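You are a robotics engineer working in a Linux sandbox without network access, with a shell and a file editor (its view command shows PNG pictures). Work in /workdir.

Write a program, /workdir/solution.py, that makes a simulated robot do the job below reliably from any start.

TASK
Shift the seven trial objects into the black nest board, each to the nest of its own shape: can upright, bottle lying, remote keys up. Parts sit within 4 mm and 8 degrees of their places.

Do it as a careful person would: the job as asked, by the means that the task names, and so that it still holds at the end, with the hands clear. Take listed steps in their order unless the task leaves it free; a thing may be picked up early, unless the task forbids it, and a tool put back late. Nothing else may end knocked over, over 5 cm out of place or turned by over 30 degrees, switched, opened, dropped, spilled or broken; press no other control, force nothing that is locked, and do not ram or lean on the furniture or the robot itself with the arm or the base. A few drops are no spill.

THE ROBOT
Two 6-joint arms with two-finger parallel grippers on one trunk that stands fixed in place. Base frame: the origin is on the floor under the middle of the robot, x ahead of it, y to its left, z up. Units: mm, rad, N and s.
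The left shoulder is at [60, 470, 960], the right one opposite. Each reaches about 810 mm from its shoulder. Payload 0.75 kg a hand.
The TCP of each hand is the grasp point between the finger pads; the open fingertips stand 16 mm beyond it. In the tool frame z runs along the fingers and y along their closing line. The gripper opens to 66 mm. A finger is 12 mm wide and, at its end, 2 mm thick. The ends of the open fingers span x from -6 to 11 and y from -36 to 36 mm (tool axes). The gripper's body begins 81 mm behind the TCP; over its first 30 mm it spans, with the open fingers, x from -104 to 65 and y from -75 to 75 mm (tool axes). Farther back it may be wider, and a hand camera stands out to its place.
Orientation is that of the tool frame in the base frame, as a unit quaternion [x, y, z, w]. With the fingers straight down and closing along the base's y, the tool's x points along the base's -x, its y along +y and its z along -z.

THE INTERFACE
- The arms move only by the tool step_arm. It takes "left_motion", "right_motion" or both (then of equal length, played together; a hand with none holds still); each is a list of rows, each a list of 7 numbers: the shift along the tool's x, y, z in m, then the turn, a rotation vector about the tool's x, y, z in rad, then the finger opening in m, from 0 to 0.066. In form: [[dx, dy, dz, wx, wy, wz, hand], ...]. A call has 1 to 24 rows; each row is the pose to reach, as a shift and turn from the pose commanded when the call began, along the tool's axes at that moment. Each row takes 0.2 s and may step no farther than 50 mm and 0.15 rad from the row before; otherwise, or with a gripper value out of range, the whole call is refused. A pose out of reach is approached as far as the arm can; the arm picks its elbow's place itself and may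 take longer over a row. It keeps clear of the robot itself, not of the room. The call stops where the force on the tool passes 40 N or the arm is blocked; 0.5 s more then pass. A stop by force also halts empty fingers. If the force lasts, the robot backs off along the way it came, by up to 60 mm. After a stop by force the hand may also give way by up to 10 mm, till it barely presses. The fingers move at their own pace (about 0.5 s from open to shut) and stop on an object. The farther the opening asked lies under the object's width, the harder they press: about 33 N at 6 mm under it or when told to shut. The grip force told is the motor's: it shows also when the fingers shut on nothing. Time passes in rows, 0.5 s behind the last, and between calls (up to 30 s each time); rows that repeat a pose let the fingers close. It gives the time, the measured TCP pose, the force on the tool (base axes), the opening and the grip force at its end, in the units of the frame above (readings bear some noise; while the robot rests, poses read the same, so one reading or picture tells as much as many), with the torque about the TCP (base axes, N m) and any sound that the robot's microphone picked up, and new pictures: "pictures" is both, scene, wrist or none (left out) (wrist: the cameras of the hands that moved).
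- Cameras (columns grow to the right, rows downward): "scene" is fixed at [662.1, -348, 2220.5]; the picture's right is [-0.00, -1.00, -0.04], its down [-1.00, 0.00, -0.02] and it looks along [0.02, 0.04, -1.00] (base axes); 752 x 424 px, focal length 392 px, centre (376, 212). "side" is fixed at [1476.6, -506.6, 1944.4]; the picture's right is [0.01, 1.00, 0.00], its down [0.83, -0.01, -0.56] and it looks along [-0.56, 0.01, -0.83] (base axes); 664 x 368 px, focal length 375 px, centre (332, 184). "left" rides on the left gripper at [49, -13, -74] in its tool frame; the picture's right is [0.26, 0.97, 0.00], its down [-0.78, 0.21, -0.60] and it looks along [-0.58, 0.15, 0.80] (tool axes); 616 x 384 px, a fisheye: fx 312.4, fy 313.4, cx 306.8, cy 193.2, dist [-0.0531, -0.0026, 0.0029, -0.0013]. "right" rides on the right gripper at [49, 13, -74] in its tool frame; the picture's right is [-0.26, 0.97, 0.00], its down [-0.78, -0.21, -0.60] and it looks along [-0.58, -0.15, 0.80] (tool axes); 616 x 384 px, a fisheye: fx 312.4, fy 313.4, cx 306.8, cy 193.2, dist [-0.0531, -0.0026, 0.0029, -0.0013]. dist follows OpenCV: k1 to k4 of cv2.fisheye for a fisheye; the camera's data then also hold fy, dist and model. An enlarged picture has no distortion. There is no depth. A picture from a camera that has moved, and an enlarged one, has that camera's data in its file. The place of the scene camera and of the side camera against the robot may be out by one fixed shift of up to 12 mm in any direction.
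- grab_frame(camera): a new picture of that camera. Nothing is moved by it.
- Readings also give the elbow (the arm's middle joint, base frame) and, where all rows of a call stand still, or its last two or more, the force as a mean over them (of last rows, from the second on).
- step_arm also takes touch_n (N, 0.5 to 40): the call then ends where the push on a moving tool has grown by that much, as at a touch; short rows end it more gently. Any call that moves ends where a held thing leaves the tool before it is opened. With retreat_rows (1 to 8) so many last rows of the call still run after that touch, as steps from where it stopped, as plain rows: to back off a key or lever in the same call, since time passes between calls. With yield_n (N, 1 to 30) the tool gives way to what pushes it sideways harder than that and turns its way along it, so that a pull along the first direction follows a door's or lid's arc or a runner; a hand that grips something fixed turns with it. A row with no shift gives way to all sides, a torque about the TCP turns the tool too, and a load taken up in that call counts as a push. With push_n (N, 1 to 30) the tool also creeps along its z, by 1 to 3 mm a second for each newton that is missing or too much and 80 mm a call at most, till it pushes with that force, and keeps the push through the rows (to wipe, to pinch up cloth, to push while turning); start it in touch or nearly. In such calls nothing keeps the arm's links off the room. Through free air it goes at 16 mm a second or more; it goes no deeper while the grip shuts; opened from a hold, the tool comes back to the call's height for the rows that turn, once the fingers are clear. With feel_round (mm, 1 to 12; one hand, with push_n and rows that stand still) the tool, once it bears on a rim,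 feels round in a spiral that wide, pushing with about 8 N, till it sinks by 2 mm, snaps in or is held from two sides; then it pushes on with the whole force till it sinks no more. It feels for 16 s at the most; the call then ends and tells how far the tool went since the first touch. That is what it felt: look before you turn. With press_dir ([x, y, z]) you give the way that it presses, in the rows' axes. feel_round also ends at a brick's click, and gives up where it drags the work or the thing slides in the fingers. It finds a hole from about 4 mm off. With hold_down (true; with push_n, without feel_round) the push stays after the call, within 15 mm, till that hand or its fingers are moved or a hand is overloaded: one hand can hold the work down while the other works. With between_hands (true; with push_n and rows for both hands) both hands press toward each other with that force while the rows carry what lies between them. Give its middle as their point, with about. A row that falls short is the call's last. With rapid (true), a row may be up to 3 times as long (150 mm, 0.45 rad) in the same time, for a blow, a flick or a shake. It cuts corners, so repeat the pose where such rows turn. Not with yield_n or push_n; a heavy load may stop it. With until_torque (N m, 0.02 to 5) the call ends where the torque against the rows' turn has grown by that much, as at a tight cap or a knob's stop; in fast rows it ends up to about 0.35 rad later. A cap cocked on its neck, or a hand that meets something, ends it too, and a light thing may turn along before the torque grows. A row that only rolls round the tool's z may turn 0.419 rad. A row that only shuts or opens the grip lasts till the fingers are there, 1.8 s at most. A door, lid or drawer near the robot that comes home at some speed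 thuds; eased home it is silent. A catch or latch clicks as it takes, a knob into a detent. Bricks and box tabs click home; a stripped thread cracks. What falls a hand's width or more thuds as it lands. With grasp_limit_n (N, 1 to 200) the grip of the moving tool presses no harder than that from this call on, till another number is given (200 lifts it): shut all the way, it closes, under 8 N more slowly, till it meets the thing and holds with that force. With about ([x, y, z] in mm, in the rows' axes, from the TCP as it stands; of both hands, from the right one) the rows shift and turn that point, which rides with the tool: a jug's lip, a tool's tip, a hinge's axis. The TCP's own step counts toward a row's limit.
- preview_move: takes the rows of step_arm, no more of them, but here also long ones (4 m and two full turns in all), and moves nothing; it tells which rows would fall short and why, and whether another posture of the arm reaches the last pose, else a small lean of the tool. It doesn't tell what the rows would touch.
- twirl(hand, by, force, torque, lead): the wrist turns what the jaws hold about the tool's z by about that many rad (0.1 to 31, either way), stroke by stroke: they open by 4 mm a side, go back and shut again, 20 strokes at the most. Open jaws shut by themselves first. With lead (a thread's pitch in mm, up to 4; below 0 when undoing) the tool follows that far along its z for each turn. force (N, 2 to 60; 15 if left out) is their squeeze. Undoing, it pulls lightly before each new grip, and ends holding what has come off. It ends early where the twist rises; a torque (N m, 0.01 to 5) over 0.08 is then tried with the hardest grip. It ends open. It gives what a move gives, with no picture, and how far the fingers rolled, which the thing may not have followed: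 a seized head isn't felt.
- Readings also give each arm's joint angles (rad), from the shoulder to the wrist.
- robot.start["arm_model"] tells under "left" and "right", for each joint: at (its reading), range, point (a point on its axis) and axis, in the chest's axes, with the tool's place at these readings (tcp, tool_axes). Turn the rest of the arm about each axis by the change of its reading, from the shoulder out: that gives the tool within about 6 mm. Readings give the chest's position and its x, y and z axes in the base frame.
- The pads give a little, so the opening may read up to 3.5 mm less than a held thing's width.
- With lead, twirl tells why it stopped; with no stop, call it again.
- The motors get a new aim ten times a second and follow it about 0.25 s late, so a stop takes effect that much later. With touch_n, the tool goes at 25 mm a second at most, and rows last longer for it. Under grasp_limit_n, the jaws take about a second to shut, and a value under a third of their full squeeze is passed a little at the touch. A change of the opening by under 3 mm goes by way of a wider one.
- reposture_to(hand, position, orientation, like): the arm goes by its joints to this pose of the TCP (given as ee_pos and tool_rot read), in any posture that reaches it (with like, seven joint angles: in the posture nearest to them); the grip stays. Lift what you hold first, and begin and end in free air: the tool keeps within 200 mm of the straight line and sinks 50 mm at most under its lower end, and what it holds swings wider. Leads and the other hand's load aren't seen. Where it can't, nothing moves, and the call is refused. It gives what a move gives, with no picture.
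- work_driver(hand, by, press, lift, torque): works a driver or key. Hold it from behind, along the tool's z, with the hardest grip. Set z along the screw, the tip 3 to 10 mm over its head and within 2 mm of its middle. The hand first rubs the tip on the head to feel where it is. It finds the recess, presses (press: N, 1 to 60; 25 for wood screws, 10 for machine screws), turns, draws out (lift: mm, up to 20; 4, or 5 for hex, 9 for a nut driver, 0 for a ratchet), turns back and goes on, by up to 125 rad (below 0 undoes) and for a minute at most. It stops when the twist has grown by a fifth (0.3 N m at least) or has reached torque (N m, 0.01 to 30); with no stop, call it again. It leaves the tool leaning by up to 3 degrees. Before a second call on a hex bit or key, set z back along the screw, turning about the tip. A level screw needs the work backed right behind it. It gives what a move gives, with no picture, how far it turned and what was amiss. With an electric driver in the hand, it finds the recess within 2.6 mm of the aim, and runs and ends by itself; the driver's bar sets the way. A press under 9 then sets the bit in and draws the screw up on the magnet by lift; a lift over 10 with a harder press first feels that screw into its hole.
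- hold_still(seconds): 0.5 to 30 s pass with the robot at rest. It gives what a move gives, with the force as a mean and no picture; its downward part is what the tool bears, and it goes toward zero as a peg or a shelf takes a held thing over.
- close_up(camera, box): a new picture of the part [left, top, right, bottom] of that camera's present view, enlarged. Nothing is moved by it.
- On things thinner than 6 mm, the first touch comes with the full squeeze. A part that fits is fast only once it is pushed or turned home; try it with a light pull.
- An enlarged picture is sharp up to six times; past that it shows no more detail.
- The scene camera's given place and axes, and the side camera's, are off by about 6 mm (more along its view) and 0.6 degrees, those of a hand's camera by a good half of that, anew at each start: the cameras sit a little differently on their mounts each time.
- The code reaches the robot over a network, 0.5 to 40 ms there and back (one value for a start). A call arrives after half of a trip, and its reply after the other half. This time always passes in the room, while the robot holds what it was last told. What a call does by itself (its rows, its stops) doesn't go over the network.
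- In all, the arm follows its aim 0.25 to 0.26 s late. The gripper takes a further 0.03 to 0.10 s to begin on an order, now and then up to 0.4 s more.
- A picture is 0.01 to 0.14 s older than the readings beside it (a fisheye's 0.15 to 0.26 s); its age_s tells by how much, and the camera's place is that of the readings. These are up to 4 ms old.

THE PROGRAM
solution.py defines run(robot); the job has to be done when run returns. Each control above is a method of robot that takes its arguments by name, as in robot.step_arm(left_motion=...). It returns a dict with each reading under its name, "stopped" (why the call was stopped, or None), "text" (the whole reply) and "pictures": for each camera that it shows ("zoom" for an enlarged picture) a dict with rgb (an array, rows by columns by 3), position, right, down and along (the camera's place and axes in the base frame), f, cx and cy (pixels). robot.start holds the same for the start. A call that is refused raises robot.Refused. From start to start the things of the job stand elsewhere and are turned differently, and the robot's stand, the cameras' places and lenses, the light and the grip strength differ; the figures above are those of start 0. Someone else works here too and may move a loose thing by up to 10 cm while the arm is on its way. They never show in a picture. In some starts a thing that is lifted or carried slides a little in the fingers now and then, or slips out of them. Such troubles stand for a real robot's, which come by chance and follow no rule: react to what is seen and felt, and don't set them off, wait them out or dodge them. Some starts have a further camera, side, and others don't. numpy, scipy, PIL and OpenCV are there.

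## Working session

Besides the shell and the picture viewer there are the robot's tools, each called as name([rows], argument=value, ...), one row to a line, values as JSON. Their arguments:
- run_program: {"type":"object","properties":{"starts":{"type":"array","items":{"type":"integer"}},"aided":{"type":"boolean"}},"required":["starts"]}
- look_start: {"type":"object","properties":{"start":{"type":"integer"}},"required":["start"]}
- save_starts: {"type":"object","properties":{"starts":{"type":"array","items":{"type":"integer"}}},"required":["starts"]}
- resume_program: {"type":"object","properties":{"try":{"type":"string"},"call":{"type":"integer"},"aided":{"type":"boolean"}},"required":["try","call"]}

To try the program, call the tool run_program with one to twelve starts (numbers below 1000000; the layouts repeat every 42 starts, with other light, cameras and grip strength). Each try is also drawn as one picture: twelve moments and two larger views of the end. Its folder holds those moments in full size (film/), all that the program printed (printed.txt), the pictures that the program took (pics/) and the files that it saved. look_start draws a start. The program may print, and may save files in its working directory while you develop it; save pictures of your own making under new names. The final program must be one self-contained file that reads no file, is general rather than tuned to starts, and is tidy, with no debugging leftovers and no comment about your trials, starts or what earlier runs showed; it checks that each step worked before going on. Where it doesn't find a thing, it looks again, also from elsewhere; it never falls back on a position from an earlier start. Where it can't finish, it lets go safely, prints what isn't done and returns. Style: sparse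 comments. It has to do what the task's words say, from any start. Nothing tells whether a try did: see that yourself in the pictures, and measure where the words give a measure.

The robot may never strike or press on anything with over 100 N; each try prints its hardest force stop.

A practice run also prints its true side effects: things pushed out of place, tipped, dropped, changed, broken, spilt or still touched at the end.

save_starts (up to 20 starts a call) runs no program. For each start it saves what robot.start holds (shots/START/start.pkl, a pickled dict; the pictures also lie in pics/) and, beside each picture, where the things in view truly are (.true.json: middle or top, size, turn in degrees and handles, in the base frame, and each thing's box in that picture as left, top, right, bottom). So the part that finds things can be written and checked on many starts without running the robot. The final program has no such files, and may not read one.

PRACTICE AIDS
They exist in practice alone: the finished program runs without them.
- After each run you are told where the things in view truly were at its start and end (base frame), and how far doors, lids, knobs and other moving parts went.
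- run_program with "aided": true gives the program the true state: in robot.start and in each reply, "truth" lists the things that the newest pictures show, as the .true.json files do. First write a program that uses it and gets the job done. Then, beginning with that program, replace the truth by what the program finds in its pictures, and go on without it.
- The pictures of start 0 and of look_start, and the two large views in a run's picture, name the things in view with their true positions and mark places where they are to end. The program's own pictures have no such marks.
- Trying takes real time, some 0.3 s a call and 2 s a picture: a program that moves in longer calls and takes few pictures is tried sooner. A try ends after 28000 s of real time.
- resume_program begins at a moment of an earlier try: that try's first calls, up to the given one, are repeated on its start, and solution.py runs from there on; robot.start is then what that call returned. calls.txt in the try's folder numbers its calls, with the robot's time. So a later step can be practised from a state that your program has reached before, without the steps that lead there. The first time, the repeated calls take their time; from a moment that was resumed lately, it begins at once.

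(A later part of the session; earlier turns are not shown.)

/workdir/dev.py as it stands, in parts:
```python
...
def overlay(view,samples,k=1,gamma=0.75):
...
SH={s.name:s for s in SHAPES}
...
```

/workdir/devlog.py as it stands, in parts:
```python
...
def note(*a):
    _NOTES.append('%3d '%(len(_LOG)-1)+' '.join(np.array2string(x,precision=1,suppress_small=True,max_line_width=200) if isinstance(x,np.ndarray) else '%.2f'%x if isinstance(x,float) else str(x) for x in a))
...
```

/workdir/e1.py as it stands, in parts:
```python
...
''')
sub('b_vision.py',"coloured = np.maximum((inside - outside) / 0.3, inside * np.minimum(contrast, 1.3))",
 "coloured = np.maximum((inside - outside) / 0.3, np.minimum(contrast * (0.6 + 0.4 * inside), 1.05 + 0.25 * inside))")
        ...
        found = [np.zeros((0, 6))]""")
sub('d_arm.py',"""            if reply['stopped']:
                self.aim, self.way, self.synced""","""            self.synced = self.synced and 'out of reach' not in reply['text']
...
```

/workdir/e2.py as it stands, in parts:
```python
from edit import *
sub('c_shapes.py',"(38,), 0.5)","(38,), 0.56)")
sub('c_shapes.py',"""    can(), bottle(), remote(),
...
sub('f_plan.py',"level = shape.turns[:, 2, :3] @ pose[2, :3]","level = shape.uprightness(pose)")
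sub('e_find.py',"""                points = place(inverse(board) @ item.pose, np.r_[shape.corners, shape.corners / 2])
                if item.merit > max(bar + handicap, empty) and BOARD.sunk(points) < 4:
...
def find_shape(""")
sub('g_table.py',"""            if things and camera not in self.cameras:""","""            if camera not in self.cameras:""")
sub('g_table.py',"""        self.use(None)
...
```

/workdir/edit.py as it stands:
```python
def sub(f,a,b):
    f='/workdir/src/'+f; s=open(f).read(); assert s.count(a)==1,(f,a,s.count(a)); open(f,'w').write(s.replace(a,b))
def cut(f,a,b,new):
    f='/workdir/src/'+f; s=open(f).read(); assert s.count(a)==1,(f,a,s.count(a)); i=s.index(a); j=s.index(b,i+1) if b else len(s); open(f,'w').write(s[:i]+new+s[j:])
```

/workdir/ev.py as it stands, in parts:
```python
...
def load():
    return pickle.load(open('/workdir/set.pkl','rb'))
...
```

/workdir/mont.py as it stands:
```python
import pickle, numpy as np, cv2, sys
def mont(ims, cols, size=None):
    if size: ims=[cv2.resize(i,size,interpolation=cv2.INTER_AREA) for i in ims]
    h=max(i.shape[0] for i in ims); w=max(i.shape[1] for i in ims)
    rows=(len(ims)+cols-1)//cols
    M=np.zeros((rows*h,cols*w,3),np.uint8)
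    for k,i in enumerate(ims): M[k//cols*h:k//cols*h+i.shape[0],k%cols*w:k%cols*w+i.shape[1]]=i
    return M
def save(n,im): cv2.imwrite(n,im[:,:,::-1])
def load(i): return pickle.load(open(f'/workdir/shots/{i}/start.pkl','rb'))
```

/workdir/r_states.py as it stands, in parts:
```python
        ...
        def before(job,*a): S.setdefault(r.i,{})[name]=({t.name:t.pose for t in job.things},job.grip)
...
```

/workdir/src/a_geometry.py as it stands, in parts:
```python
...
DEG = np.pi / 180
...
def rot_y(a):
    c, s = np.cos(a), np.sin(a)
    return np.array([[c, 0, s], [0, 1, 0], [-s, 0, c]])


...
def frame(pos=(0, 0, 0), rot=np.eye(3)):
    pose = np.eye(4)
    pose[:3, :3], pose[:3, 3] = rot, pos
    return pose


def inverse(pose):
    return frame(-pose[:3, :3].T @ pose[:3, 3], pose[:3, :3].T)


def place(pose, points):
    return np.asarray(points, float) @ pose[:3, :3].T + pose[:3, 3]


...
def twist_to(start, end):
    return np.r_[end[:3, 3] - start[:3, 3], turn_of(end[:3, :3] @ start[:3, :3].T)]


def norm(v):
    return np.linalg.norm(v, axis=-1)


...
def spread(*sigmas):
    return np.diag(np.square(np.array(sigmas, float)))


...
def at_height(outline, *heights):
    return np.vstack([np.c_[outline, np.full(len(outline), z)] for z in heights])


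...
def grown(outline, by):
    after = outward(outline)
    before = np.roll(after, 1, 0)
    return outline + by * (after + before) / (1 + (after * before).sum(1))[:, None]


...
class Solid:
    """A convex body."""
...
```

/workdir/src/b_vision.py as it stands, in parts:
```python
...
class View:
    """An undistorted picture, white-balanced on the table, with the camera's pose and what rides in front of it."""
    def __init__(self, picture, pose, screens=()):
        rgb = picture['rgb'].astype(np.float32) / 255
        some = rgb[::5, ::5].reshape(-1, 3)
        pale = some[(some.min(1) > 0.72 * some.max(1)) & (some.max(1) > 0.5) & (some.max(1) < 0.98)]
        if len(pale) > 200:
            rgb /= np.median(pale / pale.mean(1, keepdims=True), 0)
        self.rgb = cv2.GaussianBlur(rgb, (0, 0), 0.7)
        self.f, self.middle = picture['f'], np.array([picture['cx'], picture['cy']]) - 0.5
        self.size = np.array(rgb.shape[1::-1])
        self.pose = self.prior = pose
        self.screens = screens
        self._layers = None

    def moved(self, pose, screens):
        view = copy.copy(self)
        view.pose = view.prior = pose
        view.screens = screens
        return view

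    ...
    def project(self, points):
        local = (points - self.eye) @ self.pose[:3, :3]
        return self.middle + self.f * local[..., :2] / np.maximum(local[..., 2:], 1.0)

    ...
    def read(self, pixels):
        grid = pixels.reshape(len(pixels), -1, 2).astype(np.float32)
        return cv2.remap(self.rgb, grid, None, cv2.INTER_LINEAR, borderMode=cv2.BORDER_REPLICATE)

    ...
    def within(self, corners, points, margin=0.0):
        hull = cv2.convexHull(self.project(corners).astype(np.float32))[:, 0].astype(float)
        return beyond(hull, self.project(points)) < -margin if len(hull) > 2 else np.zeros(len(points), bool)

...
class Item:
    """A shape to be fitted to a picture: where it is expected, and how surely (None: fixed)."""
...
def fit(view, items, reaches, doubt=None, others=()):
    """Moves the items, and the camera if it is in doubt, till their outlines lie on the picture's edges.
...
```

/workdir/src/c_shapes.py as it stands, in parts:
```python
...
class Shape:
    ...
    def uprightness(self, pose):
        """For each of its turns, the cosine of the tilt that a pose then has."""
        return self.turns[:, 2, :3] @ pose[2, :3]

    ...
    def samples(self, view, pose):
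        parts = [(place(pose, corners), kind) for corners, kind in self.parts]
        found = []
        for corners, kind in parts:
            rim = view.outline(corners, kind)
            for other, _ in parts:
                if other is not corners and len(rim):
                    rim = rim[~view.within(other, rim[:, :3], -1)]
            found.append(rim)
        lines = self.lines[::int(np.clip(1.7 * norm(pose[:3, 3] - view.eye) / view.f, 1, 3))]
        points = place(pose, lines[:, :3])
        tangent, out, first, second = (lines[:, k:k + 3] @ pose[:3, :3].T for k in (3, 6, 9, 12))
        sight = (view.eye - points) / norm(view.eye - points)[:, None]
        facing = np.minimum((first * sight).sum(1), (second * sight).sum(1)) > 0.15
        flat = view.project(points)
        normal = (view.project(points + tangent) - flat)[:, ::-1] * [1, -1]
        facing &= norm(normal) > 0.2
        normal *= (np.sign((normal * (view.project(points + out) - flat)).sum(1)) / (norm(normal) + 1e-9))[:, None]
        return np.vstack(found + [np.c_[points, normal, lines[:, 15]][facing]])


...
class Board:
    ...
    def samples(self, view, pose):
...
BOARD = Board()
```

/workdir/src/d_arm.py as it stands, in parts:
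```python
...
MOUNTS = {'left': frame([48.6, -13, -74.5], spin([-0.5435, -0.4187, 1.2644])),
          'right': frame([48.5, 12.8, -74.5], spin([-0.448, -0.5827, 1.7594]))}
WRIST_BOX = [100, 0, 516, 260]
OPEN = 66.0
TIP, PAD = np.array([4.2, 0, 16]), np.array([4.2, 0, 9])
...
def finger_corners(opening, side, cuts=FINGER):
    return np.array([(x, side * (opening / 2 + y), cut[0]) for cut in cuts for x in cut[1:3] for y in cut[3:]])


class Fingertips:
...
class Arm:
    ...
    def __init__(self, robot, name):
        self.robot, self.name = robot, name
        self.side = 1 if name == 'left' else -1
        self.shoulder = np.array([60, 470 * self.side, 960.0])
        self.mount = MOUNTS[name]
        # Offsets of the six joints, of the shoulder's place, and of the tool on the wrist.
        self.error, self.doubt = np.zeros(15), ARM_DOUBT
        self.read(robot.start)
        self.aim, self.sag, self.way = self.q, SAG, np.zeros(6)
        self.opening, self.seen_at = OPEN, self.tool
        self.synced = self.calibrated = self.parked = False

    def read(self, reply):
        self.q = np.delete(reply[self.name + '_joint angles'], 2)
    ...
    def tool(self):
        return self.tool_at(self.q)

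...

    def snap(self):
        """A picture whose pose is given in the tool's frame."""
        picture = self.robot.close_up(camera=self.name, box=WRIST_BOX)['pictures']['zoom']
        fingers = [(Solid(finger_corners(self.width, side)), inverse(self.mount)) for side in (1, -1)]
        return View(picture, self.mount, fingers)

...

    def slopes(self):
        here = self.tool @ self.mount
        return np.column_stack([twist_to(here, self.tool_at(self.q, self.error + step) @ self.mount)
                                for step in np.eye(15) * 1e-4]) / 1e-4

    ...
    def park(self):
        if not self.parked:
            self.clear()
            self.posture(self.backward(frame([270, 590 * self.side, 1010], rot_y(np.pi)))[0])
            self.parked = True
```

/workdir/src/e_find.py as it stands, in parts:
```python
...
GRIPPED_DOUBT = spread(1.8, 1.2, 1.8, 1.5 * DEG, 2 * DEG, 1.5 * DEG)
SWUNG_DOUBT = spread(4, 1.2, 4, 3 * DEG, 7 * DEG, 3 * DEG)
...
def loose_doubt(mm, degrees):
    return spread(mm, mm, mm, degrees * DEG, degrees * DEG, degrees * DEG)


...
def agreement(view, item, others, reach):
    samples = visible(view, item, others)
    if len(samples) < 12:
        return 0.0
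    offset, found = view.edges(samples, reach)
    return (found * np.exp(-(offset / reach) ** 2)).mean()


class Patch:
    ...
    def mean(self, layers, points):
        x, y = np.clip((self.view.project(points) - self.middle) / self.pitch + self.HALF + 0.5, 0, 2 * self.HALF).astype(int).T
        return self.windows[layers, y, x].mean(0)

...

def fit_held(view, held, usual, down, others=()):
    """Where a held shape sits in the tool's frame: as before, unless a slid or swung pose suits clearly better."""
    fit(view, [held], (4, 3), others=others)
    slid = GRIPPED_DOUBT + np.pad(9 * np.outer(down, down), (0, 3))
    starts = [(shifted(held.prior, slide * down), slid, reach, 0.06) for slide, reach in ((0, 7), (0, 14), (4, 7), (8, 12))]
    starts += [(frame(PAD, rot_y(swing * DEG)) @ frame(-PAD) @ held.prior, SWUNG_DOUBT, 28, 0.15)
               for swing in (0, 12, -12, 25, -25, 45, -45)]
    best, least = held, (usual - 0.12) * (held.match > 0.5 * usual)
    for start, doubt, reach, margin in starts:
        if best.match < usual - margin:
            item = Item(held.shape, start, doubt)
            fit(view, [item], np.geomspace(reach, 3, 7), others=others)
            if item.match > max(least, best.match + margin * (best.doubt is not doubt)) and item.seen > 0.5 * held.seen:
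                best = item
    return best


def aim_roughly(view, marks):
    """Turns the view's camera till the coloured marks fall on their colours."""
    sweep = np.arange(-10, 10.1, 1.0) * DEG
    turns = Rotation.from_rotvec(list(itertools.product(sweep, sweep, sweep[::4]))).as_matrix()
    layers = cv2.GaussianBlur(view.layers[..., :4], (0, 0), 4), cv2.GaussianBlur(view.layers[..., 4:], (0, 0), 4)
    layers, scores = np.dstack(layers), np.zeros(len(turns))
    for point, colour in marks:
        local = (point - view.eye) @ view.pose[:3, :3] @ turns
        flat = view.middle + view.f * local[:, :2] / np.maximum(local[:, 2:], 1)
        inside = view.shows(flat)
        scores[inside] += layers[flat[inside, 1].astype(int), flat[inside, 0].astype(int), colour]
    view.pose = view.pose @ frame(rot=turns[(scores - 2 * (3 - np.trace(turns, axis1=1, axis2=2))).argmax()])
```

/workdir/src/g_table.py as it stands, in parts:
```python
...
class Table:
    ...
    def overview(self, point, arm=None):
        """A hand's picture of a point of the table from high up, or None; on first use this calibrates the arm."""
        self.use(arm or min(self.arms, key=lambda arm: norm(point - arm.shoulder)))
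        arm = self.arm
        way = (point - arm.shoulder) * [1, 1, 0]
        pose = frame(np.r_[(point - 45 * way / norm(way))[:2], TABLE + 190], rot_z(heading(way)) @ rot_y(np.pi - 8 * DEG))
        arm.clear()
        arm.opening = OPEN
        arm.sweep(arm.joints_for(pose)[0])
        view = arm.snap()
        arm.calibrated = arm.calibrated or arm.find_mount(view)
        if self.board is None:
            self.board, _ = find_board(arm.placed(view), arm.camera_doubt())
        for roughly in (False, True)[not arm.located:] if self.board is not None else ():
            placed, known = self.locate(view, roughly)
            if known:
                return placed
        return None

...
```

View /workdir/v/a.png

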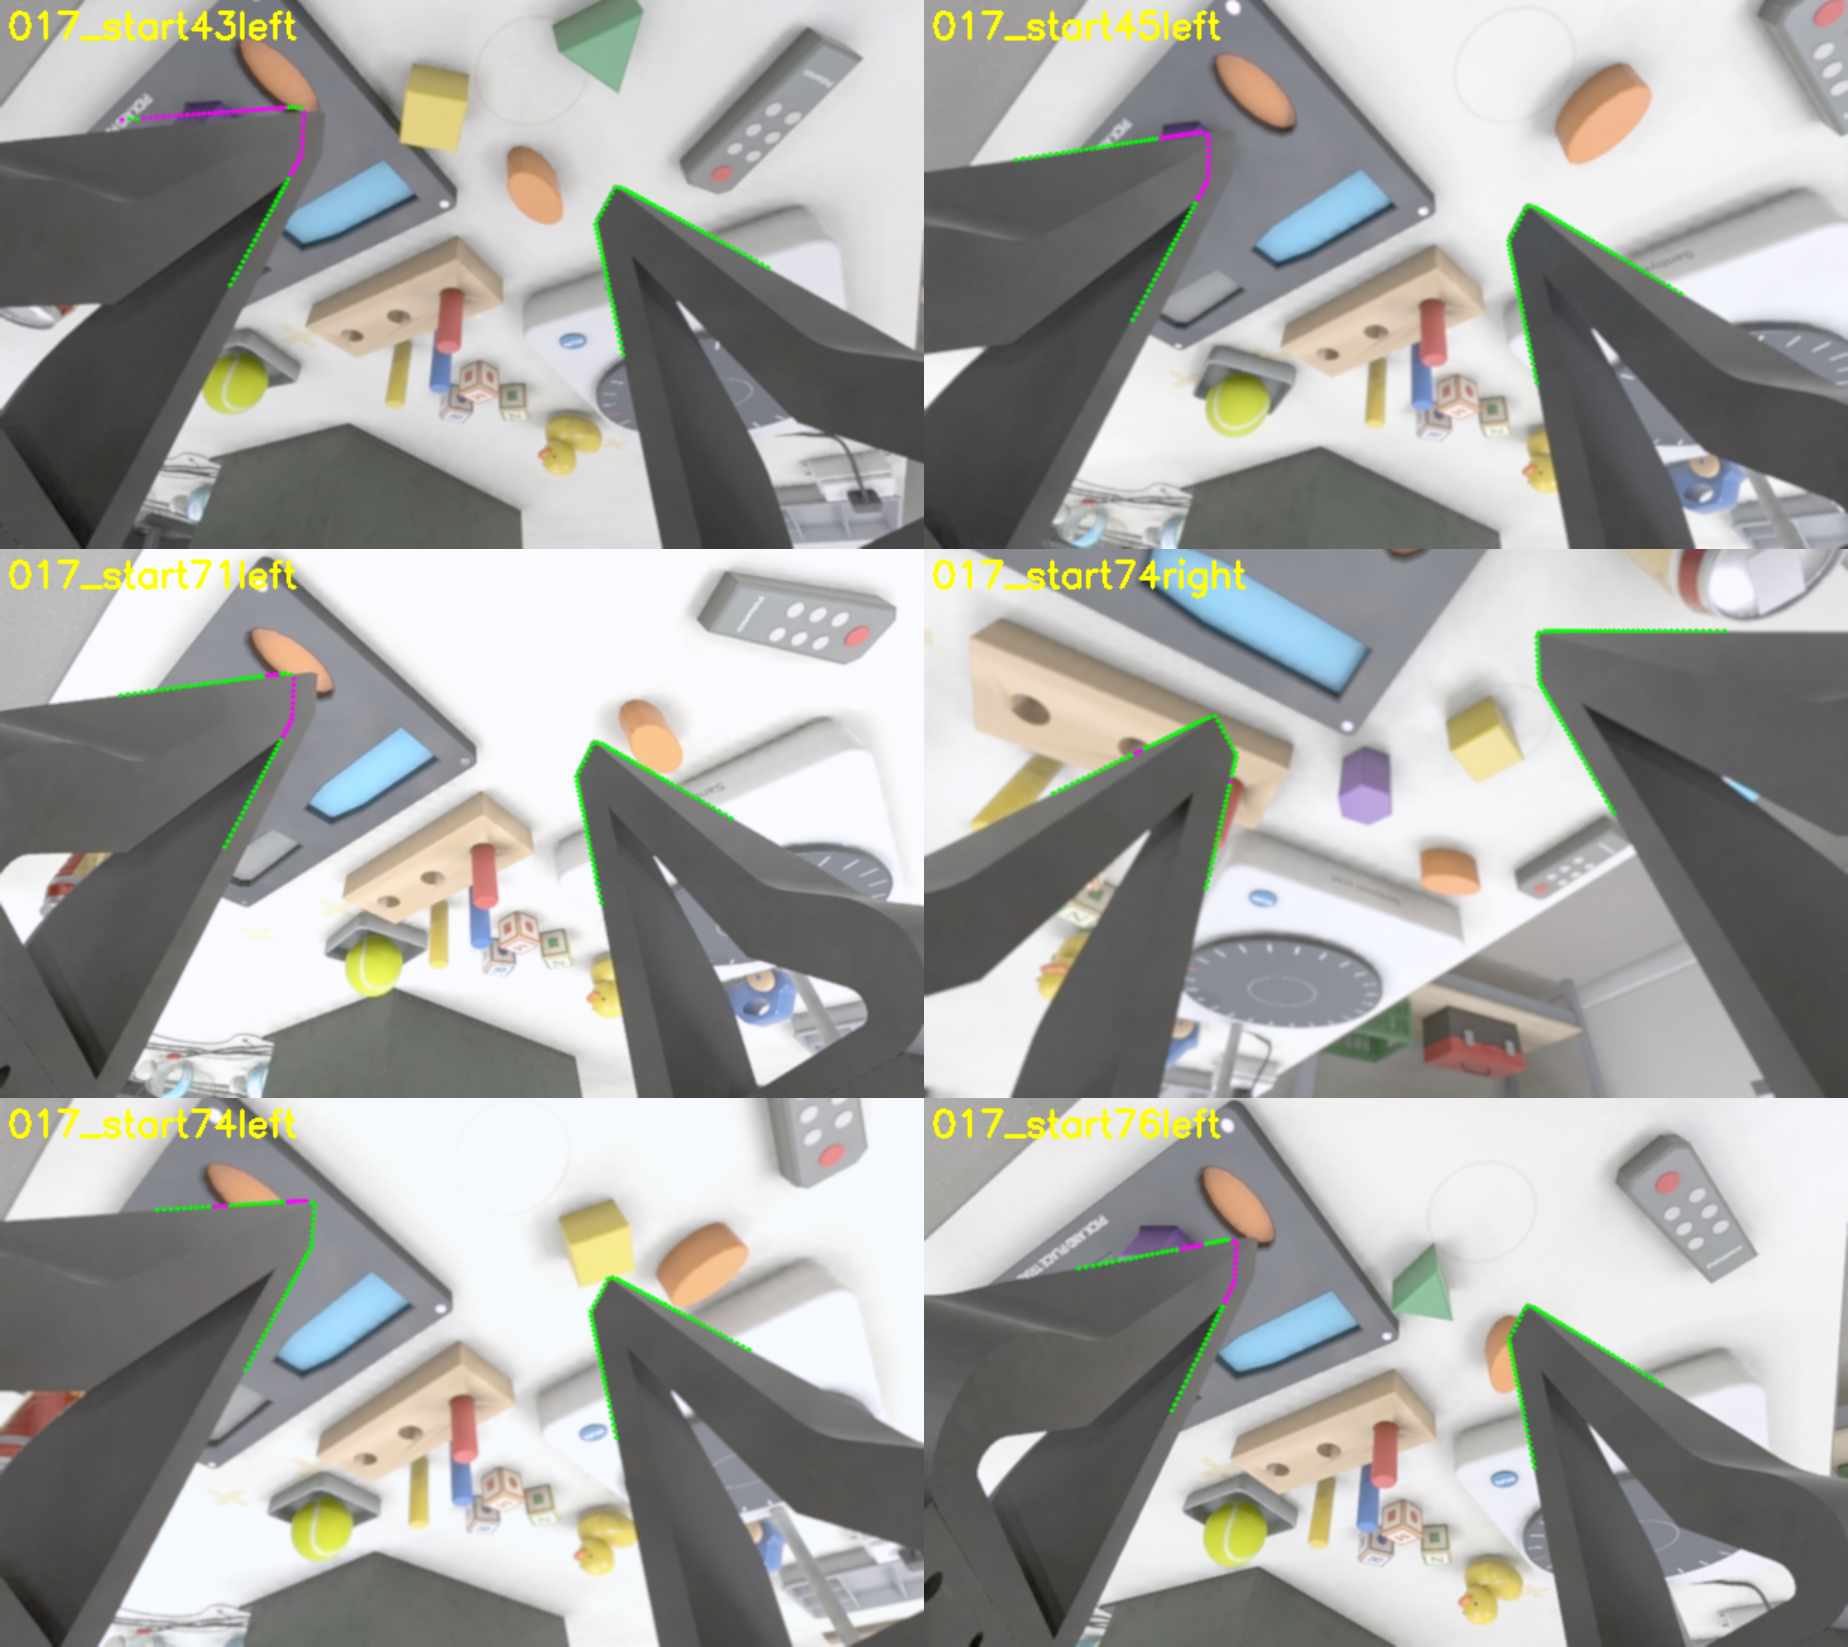

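```bash
cd /workdir; cp -r src src_017; python3 - <<'E'
from edit import *
sub('d_arm.py','''        self.synced = self.calibrated = self.parked = False
''','''        self.synced = self.calibrated = self.parked = False
        self.brightest, self.looks = 0, 0
''')
cut('d_arm.py','    def snap(self):','    def slopes','''    def screens(self):
        return [(Solid(finger_corners(self.width, side)), inverse(self.mount)) for side in (1, -1)]

    def snap(self):
        """A picture whose pose is given in the tool's frame."""
        picture = self.robot.close_up(camera=self.name, box=WRIST_BOX)['pictures']['zoom']
        view = View(picture, self.mount, self.screens())
        if not self.calibrated and self.width > OPEN - 1:
            self.find_mount(view)
        return view

    def placed(self, view, screens=()):
        """The same picture with its pose in the base frame."""
        return view.moved(self.tool @ self.mount, self.screens() + list(screens))

    def find_mount(self, view):
        """Places the camera on the hand by the open fingertips, which stand out in the brightest of its pictures."""
        view = view.moved(MOUNTS[self.name], ())
        view.rgb = self.brightest = np.maximum(self.brightest, view.rgb)
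        tips = Item(Fingertips(self.width), frame())
        fit(view, [tips], (36, 28, 20, 14, 9, 6, 4, 3), spread(3.5, 2.5, 3.5, 0.005, 0.005, 0.005))
        self.looks += 1
        self.calibrated = self.looks > 1 and tips.match > max(0.6, 1 - 0.04 * self.looks)
        if self.calibrated:
            self.mount = view.pose
        note('mount', self.name, tips.seen, tips.match, twist_to(MOUNTS[self.name], view.pose) * [1, 1, 1, 1 / DEG, 1 / DEG, 1 / DEG])

''')
sub('d_arm.py','''            self.parked = True
''','''            self.parked = True
            if not self.looks:
                self.snap()
''')
sub('g_table.py','''        arm.calibrated = arm.calibrated or arm.find_mount(view)
''','')
sub('b_vision.py','''        self.screens = screens
        self._layers = None
''','''        self.screens, self.backdrop = screens, None
        self._layers = None
''')
sub('b_vision.py','''        view.screens = screens
''','''        view.screens, view.backdrop = screens, None
''')
sub('c_shapes.py','''            found.append(rim)
        lines =''','''            if view.backdrop is not None and len(rim):
                rim = rim[~view.within(view.backdrop, rim[:, :3], -4)]
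            found.append(rim)
        lines =''')
cut('e_find.py','def fit_held','def aim_roughly','''def fit_held(view, held, usual, down, others=()):
    """Where a held shape sits in the tool's frame: as before, unless a slid or swung pose suits clearly better."""
    fit(view, [held], (4, 3), others=others)
    best, least = held, (usual - 0.12) * (held.match > 0.5 * usual)
    for swings, doubt, margin in (((0,), GRIPPED_DOUBT, 0.06), ((6, -6, 13, -13, 21, -21, 32, -32, 45, -45), SWUNG_DOUBT, 0.15)):
        if best.match < usual - margin:
            doubt = doubt + np.pad(9 * np.outer(down, down), (0, 3))
            items = [Item(held.shape, frame(PAD + slide * down, rot_y(swing * DEG)) @ frame(-PAD) @ held.prior, doubt)
                     for swing in swings for slide in range(0, 25, 3)]
            items.sort(key=lambda item: -agreement(view, item, others, 12))
            for item, reach in zip([Item(held.shape, held.prior, doubt)] + items, (14, 7, 12, 12, 18, 18)):
                fit(view, [item], np.geomspace(reach, 3, 7), others=others)
                if item.match > max(least, best.match + margin * (best.doubt is not doubt)) and item.seen > 0.5 * held.seen:
                    best = item
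    return best


''')
E
cat > t_held.py <<'E'
from dev import *
import importlib.util
H=pickle.load(open('held.pkl','rb')); blind='noblind' not in sys.argv
res=[]; T=0
def backdrop(name,board):
    outline,pose,_=BOARD.nests[name]; return place(board@pose,at_height(grown(outline,3),0,10))
for h in H:
    sh=SH[h['name']]; held=Item(sh,h['prior']); misses=0; line=[]
    for f in h['frames']:
        st=f['st']; p=dict(f['pic'],rgb=cv2.imdecode(f['pic']['rgb'],1))
        v=View(p,st['mount'],[(Solid(finger_corners(st['width'],s)),inverse(st['mount'])) for s in (1,-1)]); tool=st['tool']
        if blind: v.backdrop=backdrop(sh.name,inverse(tool)@st['board'])
        t0=time.process_time(); before=held
        if f['kind']=='HELD':
            it=fit_held(v,Item(sh,held.pose,GRIPPED_DOUBT),sh.fair+0.22,-tool[2,:3]); sure=it.match>0.35
            if sure: held=it
            m=it.match
        else:
            doubt=GRIPPED_DOUBT if before.error is None else before.error+loose_doubt(0.15,0.2)
            it=fit_held(v,Item(sh,before.pose,doubt),before.match,-tool[2,:3],[Item(BOARD,inverse(tool)@st['board'])]); m=it.match
            sure=it.match>(0.5*before.match if it.doubt is doubt else before.match-0.12)
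            if sure: it.match,held=before.match,it
        T+=time.process_time()-t0
        tr=f['truth']; e=[]
        for pose in (held.pose,f['old']):
            w=tool@pose; c=place(w,[5.9,0,0]) if sh.name.startswith('three') else w[:3,3]
            if sh.name.startswith('three'): c=min((place(w@t,[5.9,0,0]) for t in sh.turns),key=lambda c:norm(c-tr['centre']))
            tilt=np.degrees(np.arccos(min(1,sh.uprightness(w).max())))
            e.append((c-tr['centre'],tilt))
        tt=tr['tilt']; tt=abs(tt-90) if sh.name=='bottle' else min(tt,abs(tt-90),180-tt)
        res.append((h['run'],sh.name[:6],f['i'],f['kind'],it.seen,round(m,2),f['match'],bool(sure),e[0][0],e[1][0],round(e[0][1]-tt,1),round(e[1][1]-tt,1),twist_to(f['old'],held.pose)*[1,1,1,1/DEG,1/DEG,1/DEG]))
pickle.dump(res,open('/tmp/held_res.pkl','wb')); print('cpu',T)
for r in res:
    if norm(r[12][:3])>1.5 or norm(r[12][3:])>2 or not r[7]: print(*r[:8],r[8].round(1),r[9].round(1),*r[10:12])
for name in SH:
    R=[r for r in res if r[1]==name[:6] and r[3]=='held']
    print(name[:6],len(R),'new',np.sqrt(np.mean([r[8]**2 for r in R],0)),np.std([r[10] for r in R]).round(2),'old',np.sqrt(np.mean([r[9]**2 for r in R],0)),np.std([r[11] for r in R]).round(2))
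E
python3 t_held.py
```

```text
cpu 100.38897757799963
014_start2 six-si 50 held 33 0.94 0.79 True [-21.6  12.9  -2.4] [-22.4  11.2  -0.5] 2.9 0.2
014_start36 three- 123 held 48 1.0 1.0 True [-10.4  12.1  -4.2] [-10.4  12.8  -4.2] -0.4 0.9
014_start36 three- 125 held 22 1.0 1.0 True [-10.4  11.9  -4. ] [-10.5  12.7  -4.2] -0.9 -1.9
014_start36 three- 129 held 20 1.0 1.0 True [-10.5  11.3  -4. ] [-10.5  12.2  -4.1] -1.1 -3.4
014_start5 can 23 held 169 0.85 0.79 True [-14.6   7.9   0.1] [-14.7   8.1   0.1] -0.9 -0.6
014_start5 can 25 held 161 0.91 0.79 True [-14.7   8.4  -0. ] [-14.9   8.6  -0.1] -0.9 -0.6
014_start5 can 29 held 150 0.93 0.73 True [-14.2   8.2  -0.5] [-14.6   8.4  -0.5] -0.6 -0.8
014_start5 six-si 56 held 50 0.78 0.72 False [-12.9   8.6   4.1] [-12.9   8.6   4.1] -1.6 -1.7
014_start5 bottle 166 held 131 0.89 0.48 True [-12.8   8.3   0.9] [-13.4   6.5   2.9] 0.2 0.5
014_start5 bottle 168 held 118 0.82 0.48 True [-13.3   8.3   0.4] [-13.9   6.4   2.4] -1.0 -2.6
014_start5 bottle 172 held 85 0.85 0.55 True [-12.7   8.5   0.2] [-13.3   6.6   2.2] -0.5 -1.7
014_start5 oval b 254 HELD 41 1.0 1.0 True [-12.1   8.7   1. ] [-12.4   8.2   0.8] -4.0 -0.8
014_start5 oval b 259 held 41 1.0 1.0 True [-12.6  10.    0.4] [-12.2   9.6   0.2] 0.9 -0.1
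014_start5 oval b 261 held 41 1.0 1.0 True [-12.6  10.4  -0.2] [-12.3  10.   -0.3] 1.9 0.1
015_start42 can 27 HELD 155 0.82 0.7 True [-10.6  19.   -0.8] [-11.1  15.9  -4. ] 0.4 6.3
015_start42 can 32 held 157 0.78 0.66 True [-9.9 17.4 -0.8] [-7.5 19.  -4.9] 0.4 -5.8
015_start42 can 34 held 156 0.79 0.66 True [-10.3  17.4  -0.2] [-7.9 18.9 -4.5] 0.4 -5.9
015_start42 can 38 held 150 0.85 0.67 True [-9.8 17.3 -7.8] [-7.  19.6 -5.6] -1.1 -5.7
015_start42 oval b 261 HELD 54 0.87 1.0 True [-9.3 19.5  1.6] [-9.5 18.8  1.8] -12.5 -7.1
015_start42 oval b 266 held 54 0.87 1.0 True [-7.4 16.6  0.3] [-7.7 17.4  0.4] -3.1 -8.4
015_start42 oval b 268 held 54 0.87 1.0 True [-7.5 16.1 -0. ] [-7.7 16.9  0. ] -2.4 -8.9
015_start49 bottle 199 HELD 163 0.54 0.84 True [-8.3  8.2 -7.9] [-7.8  8.5  0.4] 0.8 1.2
015_start49 bottle 203 held 162 0.52 0.87 True [-6.7  9.  -7.7] [-7.3  9.   0.6] 1.6 0.1
015_start49 bottle 205 held 162 0.53 0.86 True [-7.2  9.  -8.3] [-7.9  9.  -0.1] 2.0 0.1
015_start55 can 23 held 151 0.72 0.65 True [ 7.4  9.4 -6. ] [ 6.2  9.6 -5.4] 1.1 -0.6
015_start55 can 29 held 144 0.64 0.66 True [ 7.5  9.6 -6.2] [ 8.5 10.9 -5.2] 0.6 3.1
015_start62 three- 245 HELD 44 1.0 0.98 True [-3.8 -3.1 -3.5] [-4.1 -3.4 -4.8] 6.6 4.3
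017_start43 six-si 54 held 36 0.94 0.8 True [ 4.3 17.7 -2.3] [ 3.2 15.9 -0.3] 1.7 -0.8
017_start43 bottle 97 HELD 171 0.75 0.45 True [ 3.5 17.8  0.1] [ 2.4 19.8  7.4] 0.4 3.3
017_start43 bottle 102 held 122 0.91 0.64 True [ 2.7 15.6  0.9] [ 4.3 17.4  7.3] 0.7 -1.2
017_start43 bottle 104 held 105 0.94 0.65 True [ 2.4 16.3  0.1] [ 3.7 18.1  6.3] 0.9 -3.8
017_start43 bottle 107 held 100 0.7 0.51 True [ 2.4 15.7  0.6] [ 3.6 17.7  6.5] 3.1 -1.8
017_start45 bottle 125 HELD 165 0.58 0.79 True [-10.8 -19.4  -8.4] [-10.5 -19.2   0.5] 0.0 0.1
017_start45 bottle 128 held 165 0.58 0.8 True [ -9.4 -20.2  -7. ] [ -9.7 -21.   -0.3] 2.4 -0.5
017_start45 bottle 130 held 165 0.58 0.78 True [ -9.6 -19.8  -7.4] [ -9.9 -20.5  -0.6] 3.6 0.1
017_start62 can 24 HELD 146 0.82 0.75 True [-1.5  0.8 -6.6] [-1.5 -1.9  0.8] -0.1 0.6
017_start62 can 29 held 133 0.86 0.81 True [-1.  -6.3 -7.2] [ 0.7 -4.   0.1] 2.4 0.2
017_start62 can 31 held 128 0.86 0.81 True [-0.7 -5.9 -8. ] [ 1.  -3.6 -0.7] 2.1 -0.1
017_start62 can 35 held 128 0.87 0.81 True [ 0.  -6.2 -8.6] [ 1.4 -3.8 -1.2] 1.9 0.3
017_start62 six-si 60 held 45 0.91 0.91 True [ 0.6 -3.8 -0.3] [-0.6 -4.5  0.4] 0.2 1.5
017_start62 remote 338 held 151 0.87 0.64 True [ 1.4 -3.2  1.2] [1.4 1.8 2. ] 0.0 -0.7
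017_start62 remote 340 HELD 176 0.93 0.62 True [ 0.2 -2.   0.4] [ 1.7  2.3 -4.1] -0.1 1.9
017_start62 remote 343 held 178 0.9 0.63 True [ 1.7 -3.1  0.5] [ 3.3  1.  -4.3] -0.6 -2.6
017_start62 remote 345 held 161 0.9 0.66 True [ 1.8 -2.6  0.9] [ 3.5  1.5 -4. ] -0.8 -2.7
017_start62 remote 349 held 128 0.92 0.58 True [ 1.8 -3.1  0.3] [ 3.6  1.  -4.7] -0.7 -2.7
017_start64 three- 180 held 39 1.0 0.94 True [-9.5 15.3 -0.9] [-9.7 16.1 -1.9] 0.3 1.9
017_start64 three- 182 held 34 1.0 0.97 True [-10.2  15.   -1. ] [-10.4  15.8  -2.1] 0.0 -1.4
017_start64 three- 186 held 34 1.0 1.0 True [-10.3  14.4  -0.9] [-10.5  15.3  -2. ] 0.6 -1.9
017_start64 remote 233 held 155 0.97 0.79 True [-10.3  13.8   0.5] [-10.4  15.8  11.6] -0.5 -16.8
017_start71 cube 52 held 32 0.97 0.9 True [-0.5 -9.2 -0.1] [-0.4 -9.3  0. ] 0.2 -1.9
017_start71 six-si 98 held 27 1.0 1.0 True [-0.3 -8.5 -0.2] [-1.1 -9.3  0.6] -0.3 2.1
017_start71 six-si 102 held 26 1.0 1.0 True [ 0.4 -8.6 -0.9] [-0.5 -9.5 -0.2] 0.1 -3.6
017_start71 six-si 104 HELD 35 1.0 0.88 True [ 0.4 -9.7 -0.1] [ -0.4 -10.7   0.7] 0.5 -1.6
017_start71 six-si 107 held 29 1.0 0.86 True [ 0.6 -9.  -0.6] [ -0.4 -10.2   0.2] 0.0 -4.8
017_start71 six-si 109 held 27 1.0 0.93 True [-0.5 -8.6 -0.5] [ -2.8 -10.2   1. ] 0.1 -3.6
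017_start71 six-si 112 held 27 1.0 0.9 True [-0.3 -7.8 -1. ] [-2.6 -9.3  0.4] 2.0 -4.4
017_start71 six-si 119 held 27 1.0 0.98 True [ 0.5 -8.6 -1. ] [-0.4 -9.6 -0.1] 0.9 1.6
017_start71 six-si 123 held 24 1.0 1.0 True [ 0.  -8.3 -0.8] [-0.8 -9.4 -0. ] 0.9 -2.5
017_start74 can 47 held 182 0.62 0.48 False [-2.3  1.5 18.9] [-2.3  1.5 18.9] -2.7 -2.7
017_start74 can 49 HELD 153 0.47 0.29 True [-0.9  2.4 -0.4] [-2.5  0.3 18.9] -1.6 -2.7
017_start74 can 52 held 149 0.45 0.48 True [-0.5  3.8 -0. ] [-2.6  1.5 19.4] -0.7 -2.8
017_start74 can 54 HELD 154 0.53 0.37 True [0.2 3.9 0.5] [-2.4  0.5 13.1] -0.2 -0.0
017_start74 can 57 held 134 0.54 0.39 True [ 1.9  4.  -0.3] [-3.1 -0.7 11.1] 3.4 1.4
017_start74 can 59 held 137 0.5 0.31 True [ 1.6  4.3 -1.1] [-4.2 -0.5  9.7] 3.4 -5.5
017_start74 can 62 held 143 0.48 0.32 True [ 4.8  5.3 -1.8] [-1.3  0.5  8.8] 11.4 2.6
017_start74 can 64 HELD 150 0.55 0.81 True [ 3.   4.2 -1.5] [2.1 4.6 0.2] 8.5 -0.3
017_start74 can 67 held 142 0.53 0.83 True [ 3.7  4.5 -1.3] [2.8 5.  0.5] 8.6 0.8
017_start74 can 69 held 140 0.54 0.82 True [ 4.   3.6 -1.4] [3.  4.1 0.4] 7.9 -0.8
017_start74 can 73 held 139 0.56 0.94 True [ 4.   3.8 -1.3] [2.8 4.2 0.4] 8.8 0.5
017_start74 bottle 173 held 142 0.78 0.63 True [ 4.   4.2 -0.2] [3.7 3.4 0.6] 0.5 2.2
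017_start74 cube 301 held 41 0.95 0.93 True [3.6 4.9 0.8] [2.7 4.2 1.6] 0.4 1.9
017_start74 cube 305 held 38 1.0 0.98 True [ 3.7  5.2 -0.2] [2.8 4.6 0.5] 0.3 -1.8
017_start76 three- 211 held 59 0.98 0.88 True [-3.5 -5.5 -1.7] [-3.6 -6.6 -0.8] 1.2 -0.9
017_start76 three- 213 held 40 0.98 0.93 True [-4.1 -6.2 -1.2] [-4.1 -7.6 -0.2] 1.1 -0.8
017_start76 three- 217 held 36 0.97 0.98 True [-4.1 -5.9 -1.8] [-4.2 -7.3 -0.7] 0.9 -1.0
cube 63 new [ 8.76 10.78  1.16] 0.9 old [ 8.67 10.73  1.13] 1.03
three- 65 new [7.93 9.85 1.19] 0.77 old [ 7.89 10.    1.22] 0.85
six-si 61 new [ 8.53 11.73  0.96] 0.73 old [ 8.59 11.77  0.81] 1.23
oval b 61 new [ 8.61 11.59  0.66] 1.38 old [ 8.68 11.64  0.57] 1.85
remote 96 new [ 9.44 11.45  0.69] 0.52 old [ 9.47 11.47  1.57] 1.78
bottle 84 new [ 9.09 11.58  1.75] 0.88 old [ 9.18 11.68  1.47] 0.83
can 59 new [ 8.97 11.34  3.97] 2.81 old [ 8.85 11.44  4.82] 1.87
```

```bash
cd /workdir; python3 - <<'E'
from edit import *
cut('e_find.py','def fit_held','def aim_roughly','''def fit_held(view, held, usual, down, others=()):
    """Where a held shape sits in the tool's frame: as before, unless a slid or swung pose suits clearly better."""
    def moved(slide, swing, doubt):
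        pose = frame(PAD + slide * down, rot_y(swing * DEG)) @ frame(-PAD) @ held.prior
        return Item(held.shape, pose, doubt + np.pad(9 * np.outer(down, down), (0, 3)))

    def fitted(item, reach):
        fit(view, [item], np.geomspace(reach, 3, 6), others=others)
        return item

    def score(item):
        change = twist_to(held.prior, item.pose)
        handicap = min(0.2, 0.03 + 0.012 * norm(change[:3]) + 0.8 * norm(change[3:])) * (item is not held)
        return item.match * min(1, 1.5 * item.seen / max(held.seen, 1)) - handicap

    fit(view, [held], (4, 3), others=others)
    found = [held]
    if held.match < usual - 0.05:
        found += [fitted(moved(0, 0, GRIPPED_DOUBT), 14)] + [fitted(moved(slide, 0, GRIPPED_DOUBT), 8) for slide in range(0, 25, 3)]
    if max(item.match for item in found) < usual - 0.12:
        swung = [moved(slide, side * swing, SWUNG_DOUBT) for slide in range(0, 21, 4) for side in (1, -1) for swing in (6, 14, 22, 32, 45)]
        found += [fitted(item, 18) for item in sorted(swung, key=lambda item: -agreement(view, item, others, 12))[:8]]
    return max(found, key=score)


''')
s=open('t_held.py').read()
s=s[:s.index("for r in res:\n    if norm")]+'''res=[list(r) for r in res]
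for run in set(r[0] for r in res):
    R=[r for r in res if r[0]==run]; m=np.median([r[9] for r in R if r[3]=='held'],0)*[1,1,0]
    for r in R: r[8]=r[8]-m; r[9]=r[9]-m
for r in res:
    if r[3]=='held' and (norm(r[8])>3 or abs(r[10])>3) or not r[7]: print(*r[:8],r[8].round(1),r[9].round(1),*r[10:12])
for name in SH:
    R=[r for r in res if r[1]==name[:6] and r[3]=='held']
    print(name[:6],len(R),'new',np.sqrt(np.mean([r[8]**2 for r in R],0)),np.std([r[10] for r in R]).round(2),'old',np.sqrt(np.mean([r[9]**2 for r in R],0)),np.std([r[11] for r in R]).round(2))
'''
open('t_held.py','w').write(s)
E
python3 t_held.py
```

```text
cpu 116.81805035900011
014_start36 six-si 43 held 55 0.71 0.57 False [-0.3  0.2 -0.1] [-0.3  0.2 -0.1] -0.7 -0.5
014_start36 six-si 45 held 51 0.76 0.66 False [ 0.7 -0.2  0.2] [ 0.7 -0.1  0.2] -0.6 -0.8
014_start36 six-si 49 held 41 0.76 0.76 False [ 0.3 -0.5 -0.3] [ 0.4 -0.3 -0.4] -0.3 -0.8
014_start36 three- 123 held 48 1.0 1.0 True [-0.7  1.2 -4.2] [-0.7  1.8 -4.2] -0.4 0.9
014_start36 three- 125 held 22 1.0 1.0 True [-0.8  0.9 -4. ] [-0.8  1.8 -4.2] -0.9 -1.9
014_start36 three- 129 held 20 1.0 1.0 True [-0.8  0.4 -4. ] [-0.9  1.2 -4.1] -1.1 -3.4
014_start5 six-si 56 held 50 0.78 0.72 False [-0.  -0.1  4.1] [-0.  -0.   4.1] -1.6 -1.7
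014_start5 three- 87 held 28 1.0 1.0 True [ 7.8  5.2 -1.1] [ 7.8  5.5 -1.3] 0.3 1.2
014_start5 three- 89 held 49 1.0 1.0 True [ 8.1  5.3 -0.6] [ 8.1  5.7 -0.7] 0.0 -0.4
014_start5 three- 93 held 24 1.0 1.0 True [ 8.2  4.8 -0.7] [ 8.3  5.4 -1. ] -0.6 -1.5
015_start42 three- 108 held 57 0.89 0.94 True [ 7.8 -5.4 -0.7] [ 7.9 -5.4 -0.7] -0.7 -0.6
015_start42 three- 110 held 46 0.98 0.99 True [ -0.4 -10.5  -0.4] [ -0.4 -10.5  -0.4] 0.1 0.1
015_start42 three- 114 held 38 1.0 0.93 True [ -0.6 -10.7  -1. ] [ -0.7 -10.7  -1. ] 0.2 0.2
015_start42 oval b 266 held 54 0.87 1.0 True [ 1.8 -0.9  0.3] [ 1.5 -0.2  0.4] -3.1 -8.4
015_start49 cube 269 held 71 0.99 0.99 True [5.2 0.4 5.2] [5.2 0.4 5.2] -0.8 -0.8
015_start49 cube 271 held 71 1.0 1.0 True [5.7 1.2 4.9] [5.7 1.2 4.9] -0.7 -0.7
015_start55 can 23 held 150 0.69 0.65 True [ 0.7  0.3 -5.9] [-1.1  0.6 -5.4] 1.1 -0.6
015_start55 can 25 held 150 0.67 0.64 True [ 1.3 -0.4 -6.5] [-0.5 -0.1 -6. ] 1.1 -0.7
015_start55 can 29 held 143 0.62 0.66 True [ 1.   0.4 -6.1] [ 1.2  1.9 -5.2] 0.8 3.1
015_start55 three- 91 held 35 1.0 1.0 True [-9.7 -4.8 -0.9] [-9.7 -5.  -0.9] -0.8 -0.4
015_start55 three- 93 held 14 1.0 1.0 True [-9.1 -5.1 -1.1] [-9.1 -5.5 -1.3] -0.7 -0.2
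015_start55 three- 97 held 10 1.0 1.0 True [-8.9 -4.8 -0.7] [-8.9 -5.1 -0.8] 0.4 -0.6
015_start62 bottle 136 held 144 0.92 0.91 True [-2.5  0.1 -1.8] [-2.5  0.1 -1.8] -0.6 -0.7
015_start62 bottle 138 held 144 0.97 0.97 True [-2.8 -0.1 -1.4] [-2.8 -0.1 -1.4] -0.8 -0.4
015_start62 cube 322 held 41 1.0 0.95 True [ 3.  -1.2  0.8] [ 3.  -1.2  0.8] -2.6 -2.4
015_start62 cube 326 held 37 1.0 1.0 True [ 3.1 -1.1  1.2] [ 3.1 -1.   1.2] -2.3 -2.7
015_start64 can 23 held 150 0.81 0.74 True [ 4.5 -0.1 -5. ] [ 4.6  0.  -5. ] 0.2 0.3
015_start64 can 25 held 150 0.82 0.78 True [ 4.2 -0.4 -5.7] [ 4.3 -0.4 -5.8] -0.7 -0.8
015_start64 can 29 held 145 0.75 0.78 True [ 3.7 -1.4 -6.2] [ 3.7 -1.3 -6.3] -0.6 -0.5
015_start64 can 353 held 174 0.83 0.72 True [-2.4  2.3 -0.2] [-2.4  2.3 -0.3] 0.4 0.3
017_start43 six-si 48 held 52 0.81 0.62 False [-0.1  0.1  0. ] [-0.1  0.1  0.1] -0.8 -0.6
017_start43 six-si 50 held 48 0.79 0.8 False [ 0.5 -0.1  0.3] [0.6 0.  0.3] -0.8 -0.2
017_start43 three- 175 held 60 1.0 0.89 True [-0.1 -9.6  0.4] [-0.1 -9.6  0.4] -2.0 -2.0
017_start43 three- 177 held 55 1.0 0.93 True [  0.6 -10.3   0.4] [  0.5 -10.3   0.4] -1.7 -1.5
017_start43 three- 181 held 53 0.98 0.98 True [-0.2 -9.8  0.2] [-0.3 -9.9  0.2] -0.6 -0.6
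017_start43 three- 213 held 48 0.98 0.94 True [-9.5 -4.3 -0.6] [-9.5 -4.4 -0.6] -0.8 -0.8
017_start43 three- 215 held 35 0.97 0.94 True [-9.3 -4.5 -1.2] [-9.3 -4.7 -1.1] -0.6 -0.5
017_start43 three- 219 held 35 0.97 0.98 True [-9.4 -4.6 -0.9] [-9.4 -4.8 -0.7] 0.3 0.1
017_start45 can 23 held 150 0.77 0.78 True [ 2.9  0.  -1.4] [ 2.9  0.1 -1.4] -4.7 -4.7
017_start45 can 25 held 150 0.76 0.74 True [ 3.3 -0.  -1.3] [ 3.3  0.  -1.3] -4.6 -4.8
017_start45 can 29 held 149 0.73 0.73 True [ 3.4 -0.2 -1.4] [ 3.4 -0.2 -1.4] -4.6 -4.6
017_start71 oval b 197 held 39 0.97 0.96 True [ 0.3  0.5 -0.2] [ 0.3  0.6 -0.2] -5.3 -5.2
017_start71 oval b 199 held 35 1.0 1.0 True [ 1.   0.9 -0.1] [ 0.9  0.9 -0. ] -5.8 -5.4
017_start71 oval b 203 held 30 1.0 1.0 True [ 0.9  1.1 -0.8] [ 0.9  1.3 -0.7] -5.5 -5.8
017_start74 can 47 held 180 0.62 0.48 False [-6.  -2.8 18.9] [-6.  -2.8 18.9] -2.7 -2.7
017_start74 six-si 98 held 59 0.8 0.74 False [ 0.1  0.4 -0.4] [ 0.   0.5 -0.5] 0.6 -0.8
017_start74 three- 120 held 58 0.98 0.97 True [-8.8 -3.3 -0.3] [-8.8 -3.4 -0.2] -1.7 -1.7
017_start74 three- 122 held 37 1.0 0.99 True [-9.2 -4.  -0.3] [-9.2 -4.2 -0.2] -0.7 -0.7
017_start74 three- 126 held 34 1.0 1.0 True [-9.3 -3.4 -0.3] [-9.4 -3.7 -0.2] -1.8 -1.8
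017_start76 can 24 held 145 0.72 0.74 True [ 1.7 -0.4 -4.6] [ 1.3  0.  -3.6] 1.0 0.4
017_start76 can 26 held 144 0.73 0.75 True [ 1.2 -0.  -5.2] [ 0.8  0.3 -4.1] 0.1 -0.8
017_start76 can 30 held 144 0.73 0.77 True [ 1.2 -0.7 -5.3] [ 0.8 -0.3 -4.1] 0.2 -0.8
017_start76 bottle 135 held 157 0.85 0.85 True [-2.8 -1.1 -0.6] [-2.8 -1.1 -0.6] 0.3 0.3
017_start76 three- 186 held 64 0.97 0.94 True [ 1.9  8.7 -0.9] [ 1.9  8.8 -0.8] -0.6 -0.7
017_start76 three- 188 held 64 0.92 0.91 True [ 1.9  9.  -0.7] [ 1.9  9.1 -0.6] -0.4 -0.6
017_start76 three- 211 held 60 0.92 0.88 True [ 0.  10.8 -0.8] [ 0.  10.7 -0.8] -0.9 -0.9
017_start76 three- 213 held 42 0.93 0.93 True [-0.5 10.  -0.3] [-0.6  9.8 -0.2] -0.9 -0.8
017_start76 three- 217 held 36 0.92 0.98 True [-0.6 10.3 -0.8] [-0.7 10.  -0.7] -0.8 -1.0
cube 63 new [1.34 0.57 1.09] 0.82 old [1.35 0.59 1.13] 1.03
three- 65 new [4.04 4.46 1.14] 0.69 old [4.05 4.51 1.22] 0.85
six-si 61 new [0.44 0.74 0.86] 0.61 old [0.58 0.7  0.81] 1.23
oval b 61 new [0.85 0.55 0.7 ] 1.38 old [0.78 0.48 0.57] 1.85
remote 96 new [0.97 0.65 0.69] 0.52 old [1.08 1.21 1.57] 1.78
bottle 84 new [0.9  0.61 0.58] 0.69 old [0.93 0.84 1.47] 0.83
can 59 new [1.72 0.78 3.37] 1.23 old [2.46 1.38 4.82] 1.87
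```

```bash
cd /workdir; cat > can_top.py <<'E'
from dev import *
H=pickle.load(open('held.pkl','rb')); res=pickle.load(open('/tmp/held_res.pkl','rb')); ims=[]
for h in H:
    if h['name']=='can' and h['run'] in('015_start55','015_start64','017_start76','017_start45','017_start62','017_start80') and h['frames'][0]['i']<60:
        R=[r for r in res if r[0]==h['run'] and r[3]=='held']; m=np.median([r[9] for r in R],0)*[1,1,0]
        f=h['frames'][2]; st=f['st']; p=dict(f['pic'],rgb=cv2.imdecode(f['pic']['rgb'],1))
        v=View(p,st['tool']@st['mount']); pose=st['tool']@f['old']; print(h['run'],f['truth']['tilt'],f['truth']['centre'],pose[:3,3]-m,pose[:3,2])
        true=frame(np.array(f['truth']['centre'])+m)
        im=overlay(v,SH['can'].samples(v,true),k=2.4); c=(v.project(place(true,[0,0,40]))*2.4).astype(int)
        im=np.pad(im,((310,310),(310,310),(0,0)))[c[1]:c[1]+620,c[0]:c[0]+620].copy(); cv2.putText(im,h['run'],(5,25),0,0.8,(255,255,0),2); ims.append(im)
save('v/a.png',mont(ims,3))
E
python3 can_top.py
```

```text
015_start55 1 [338.0, -235.0, 822.0] [ 337.53 -235.12  816.02] [-0.01  0.    1.  ]
015_start64 1 [382.0, -336.0, 822.0] [ 386.28 -336.36  816.19] [-0.  0.  1.]
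017_start45 5 [385.0, -336.0, 816.0] [ 388.34 -335.97  814.74] [0. 0. 1.]
017_start62 1 [386.0, -287.0, 815.0] [ 386.42 -286.85  814.26] [0.01 0.01 1.  ]
017_start76 1 [438.0, -237.0, 821.0] [ 438.81 -236.66  816.93] [-0. -0.  1.]
017_start80 0 [439.0, -236.0, 818.0] [ 439.   -235.76  816.55] [ 0. -0.  1.]
```

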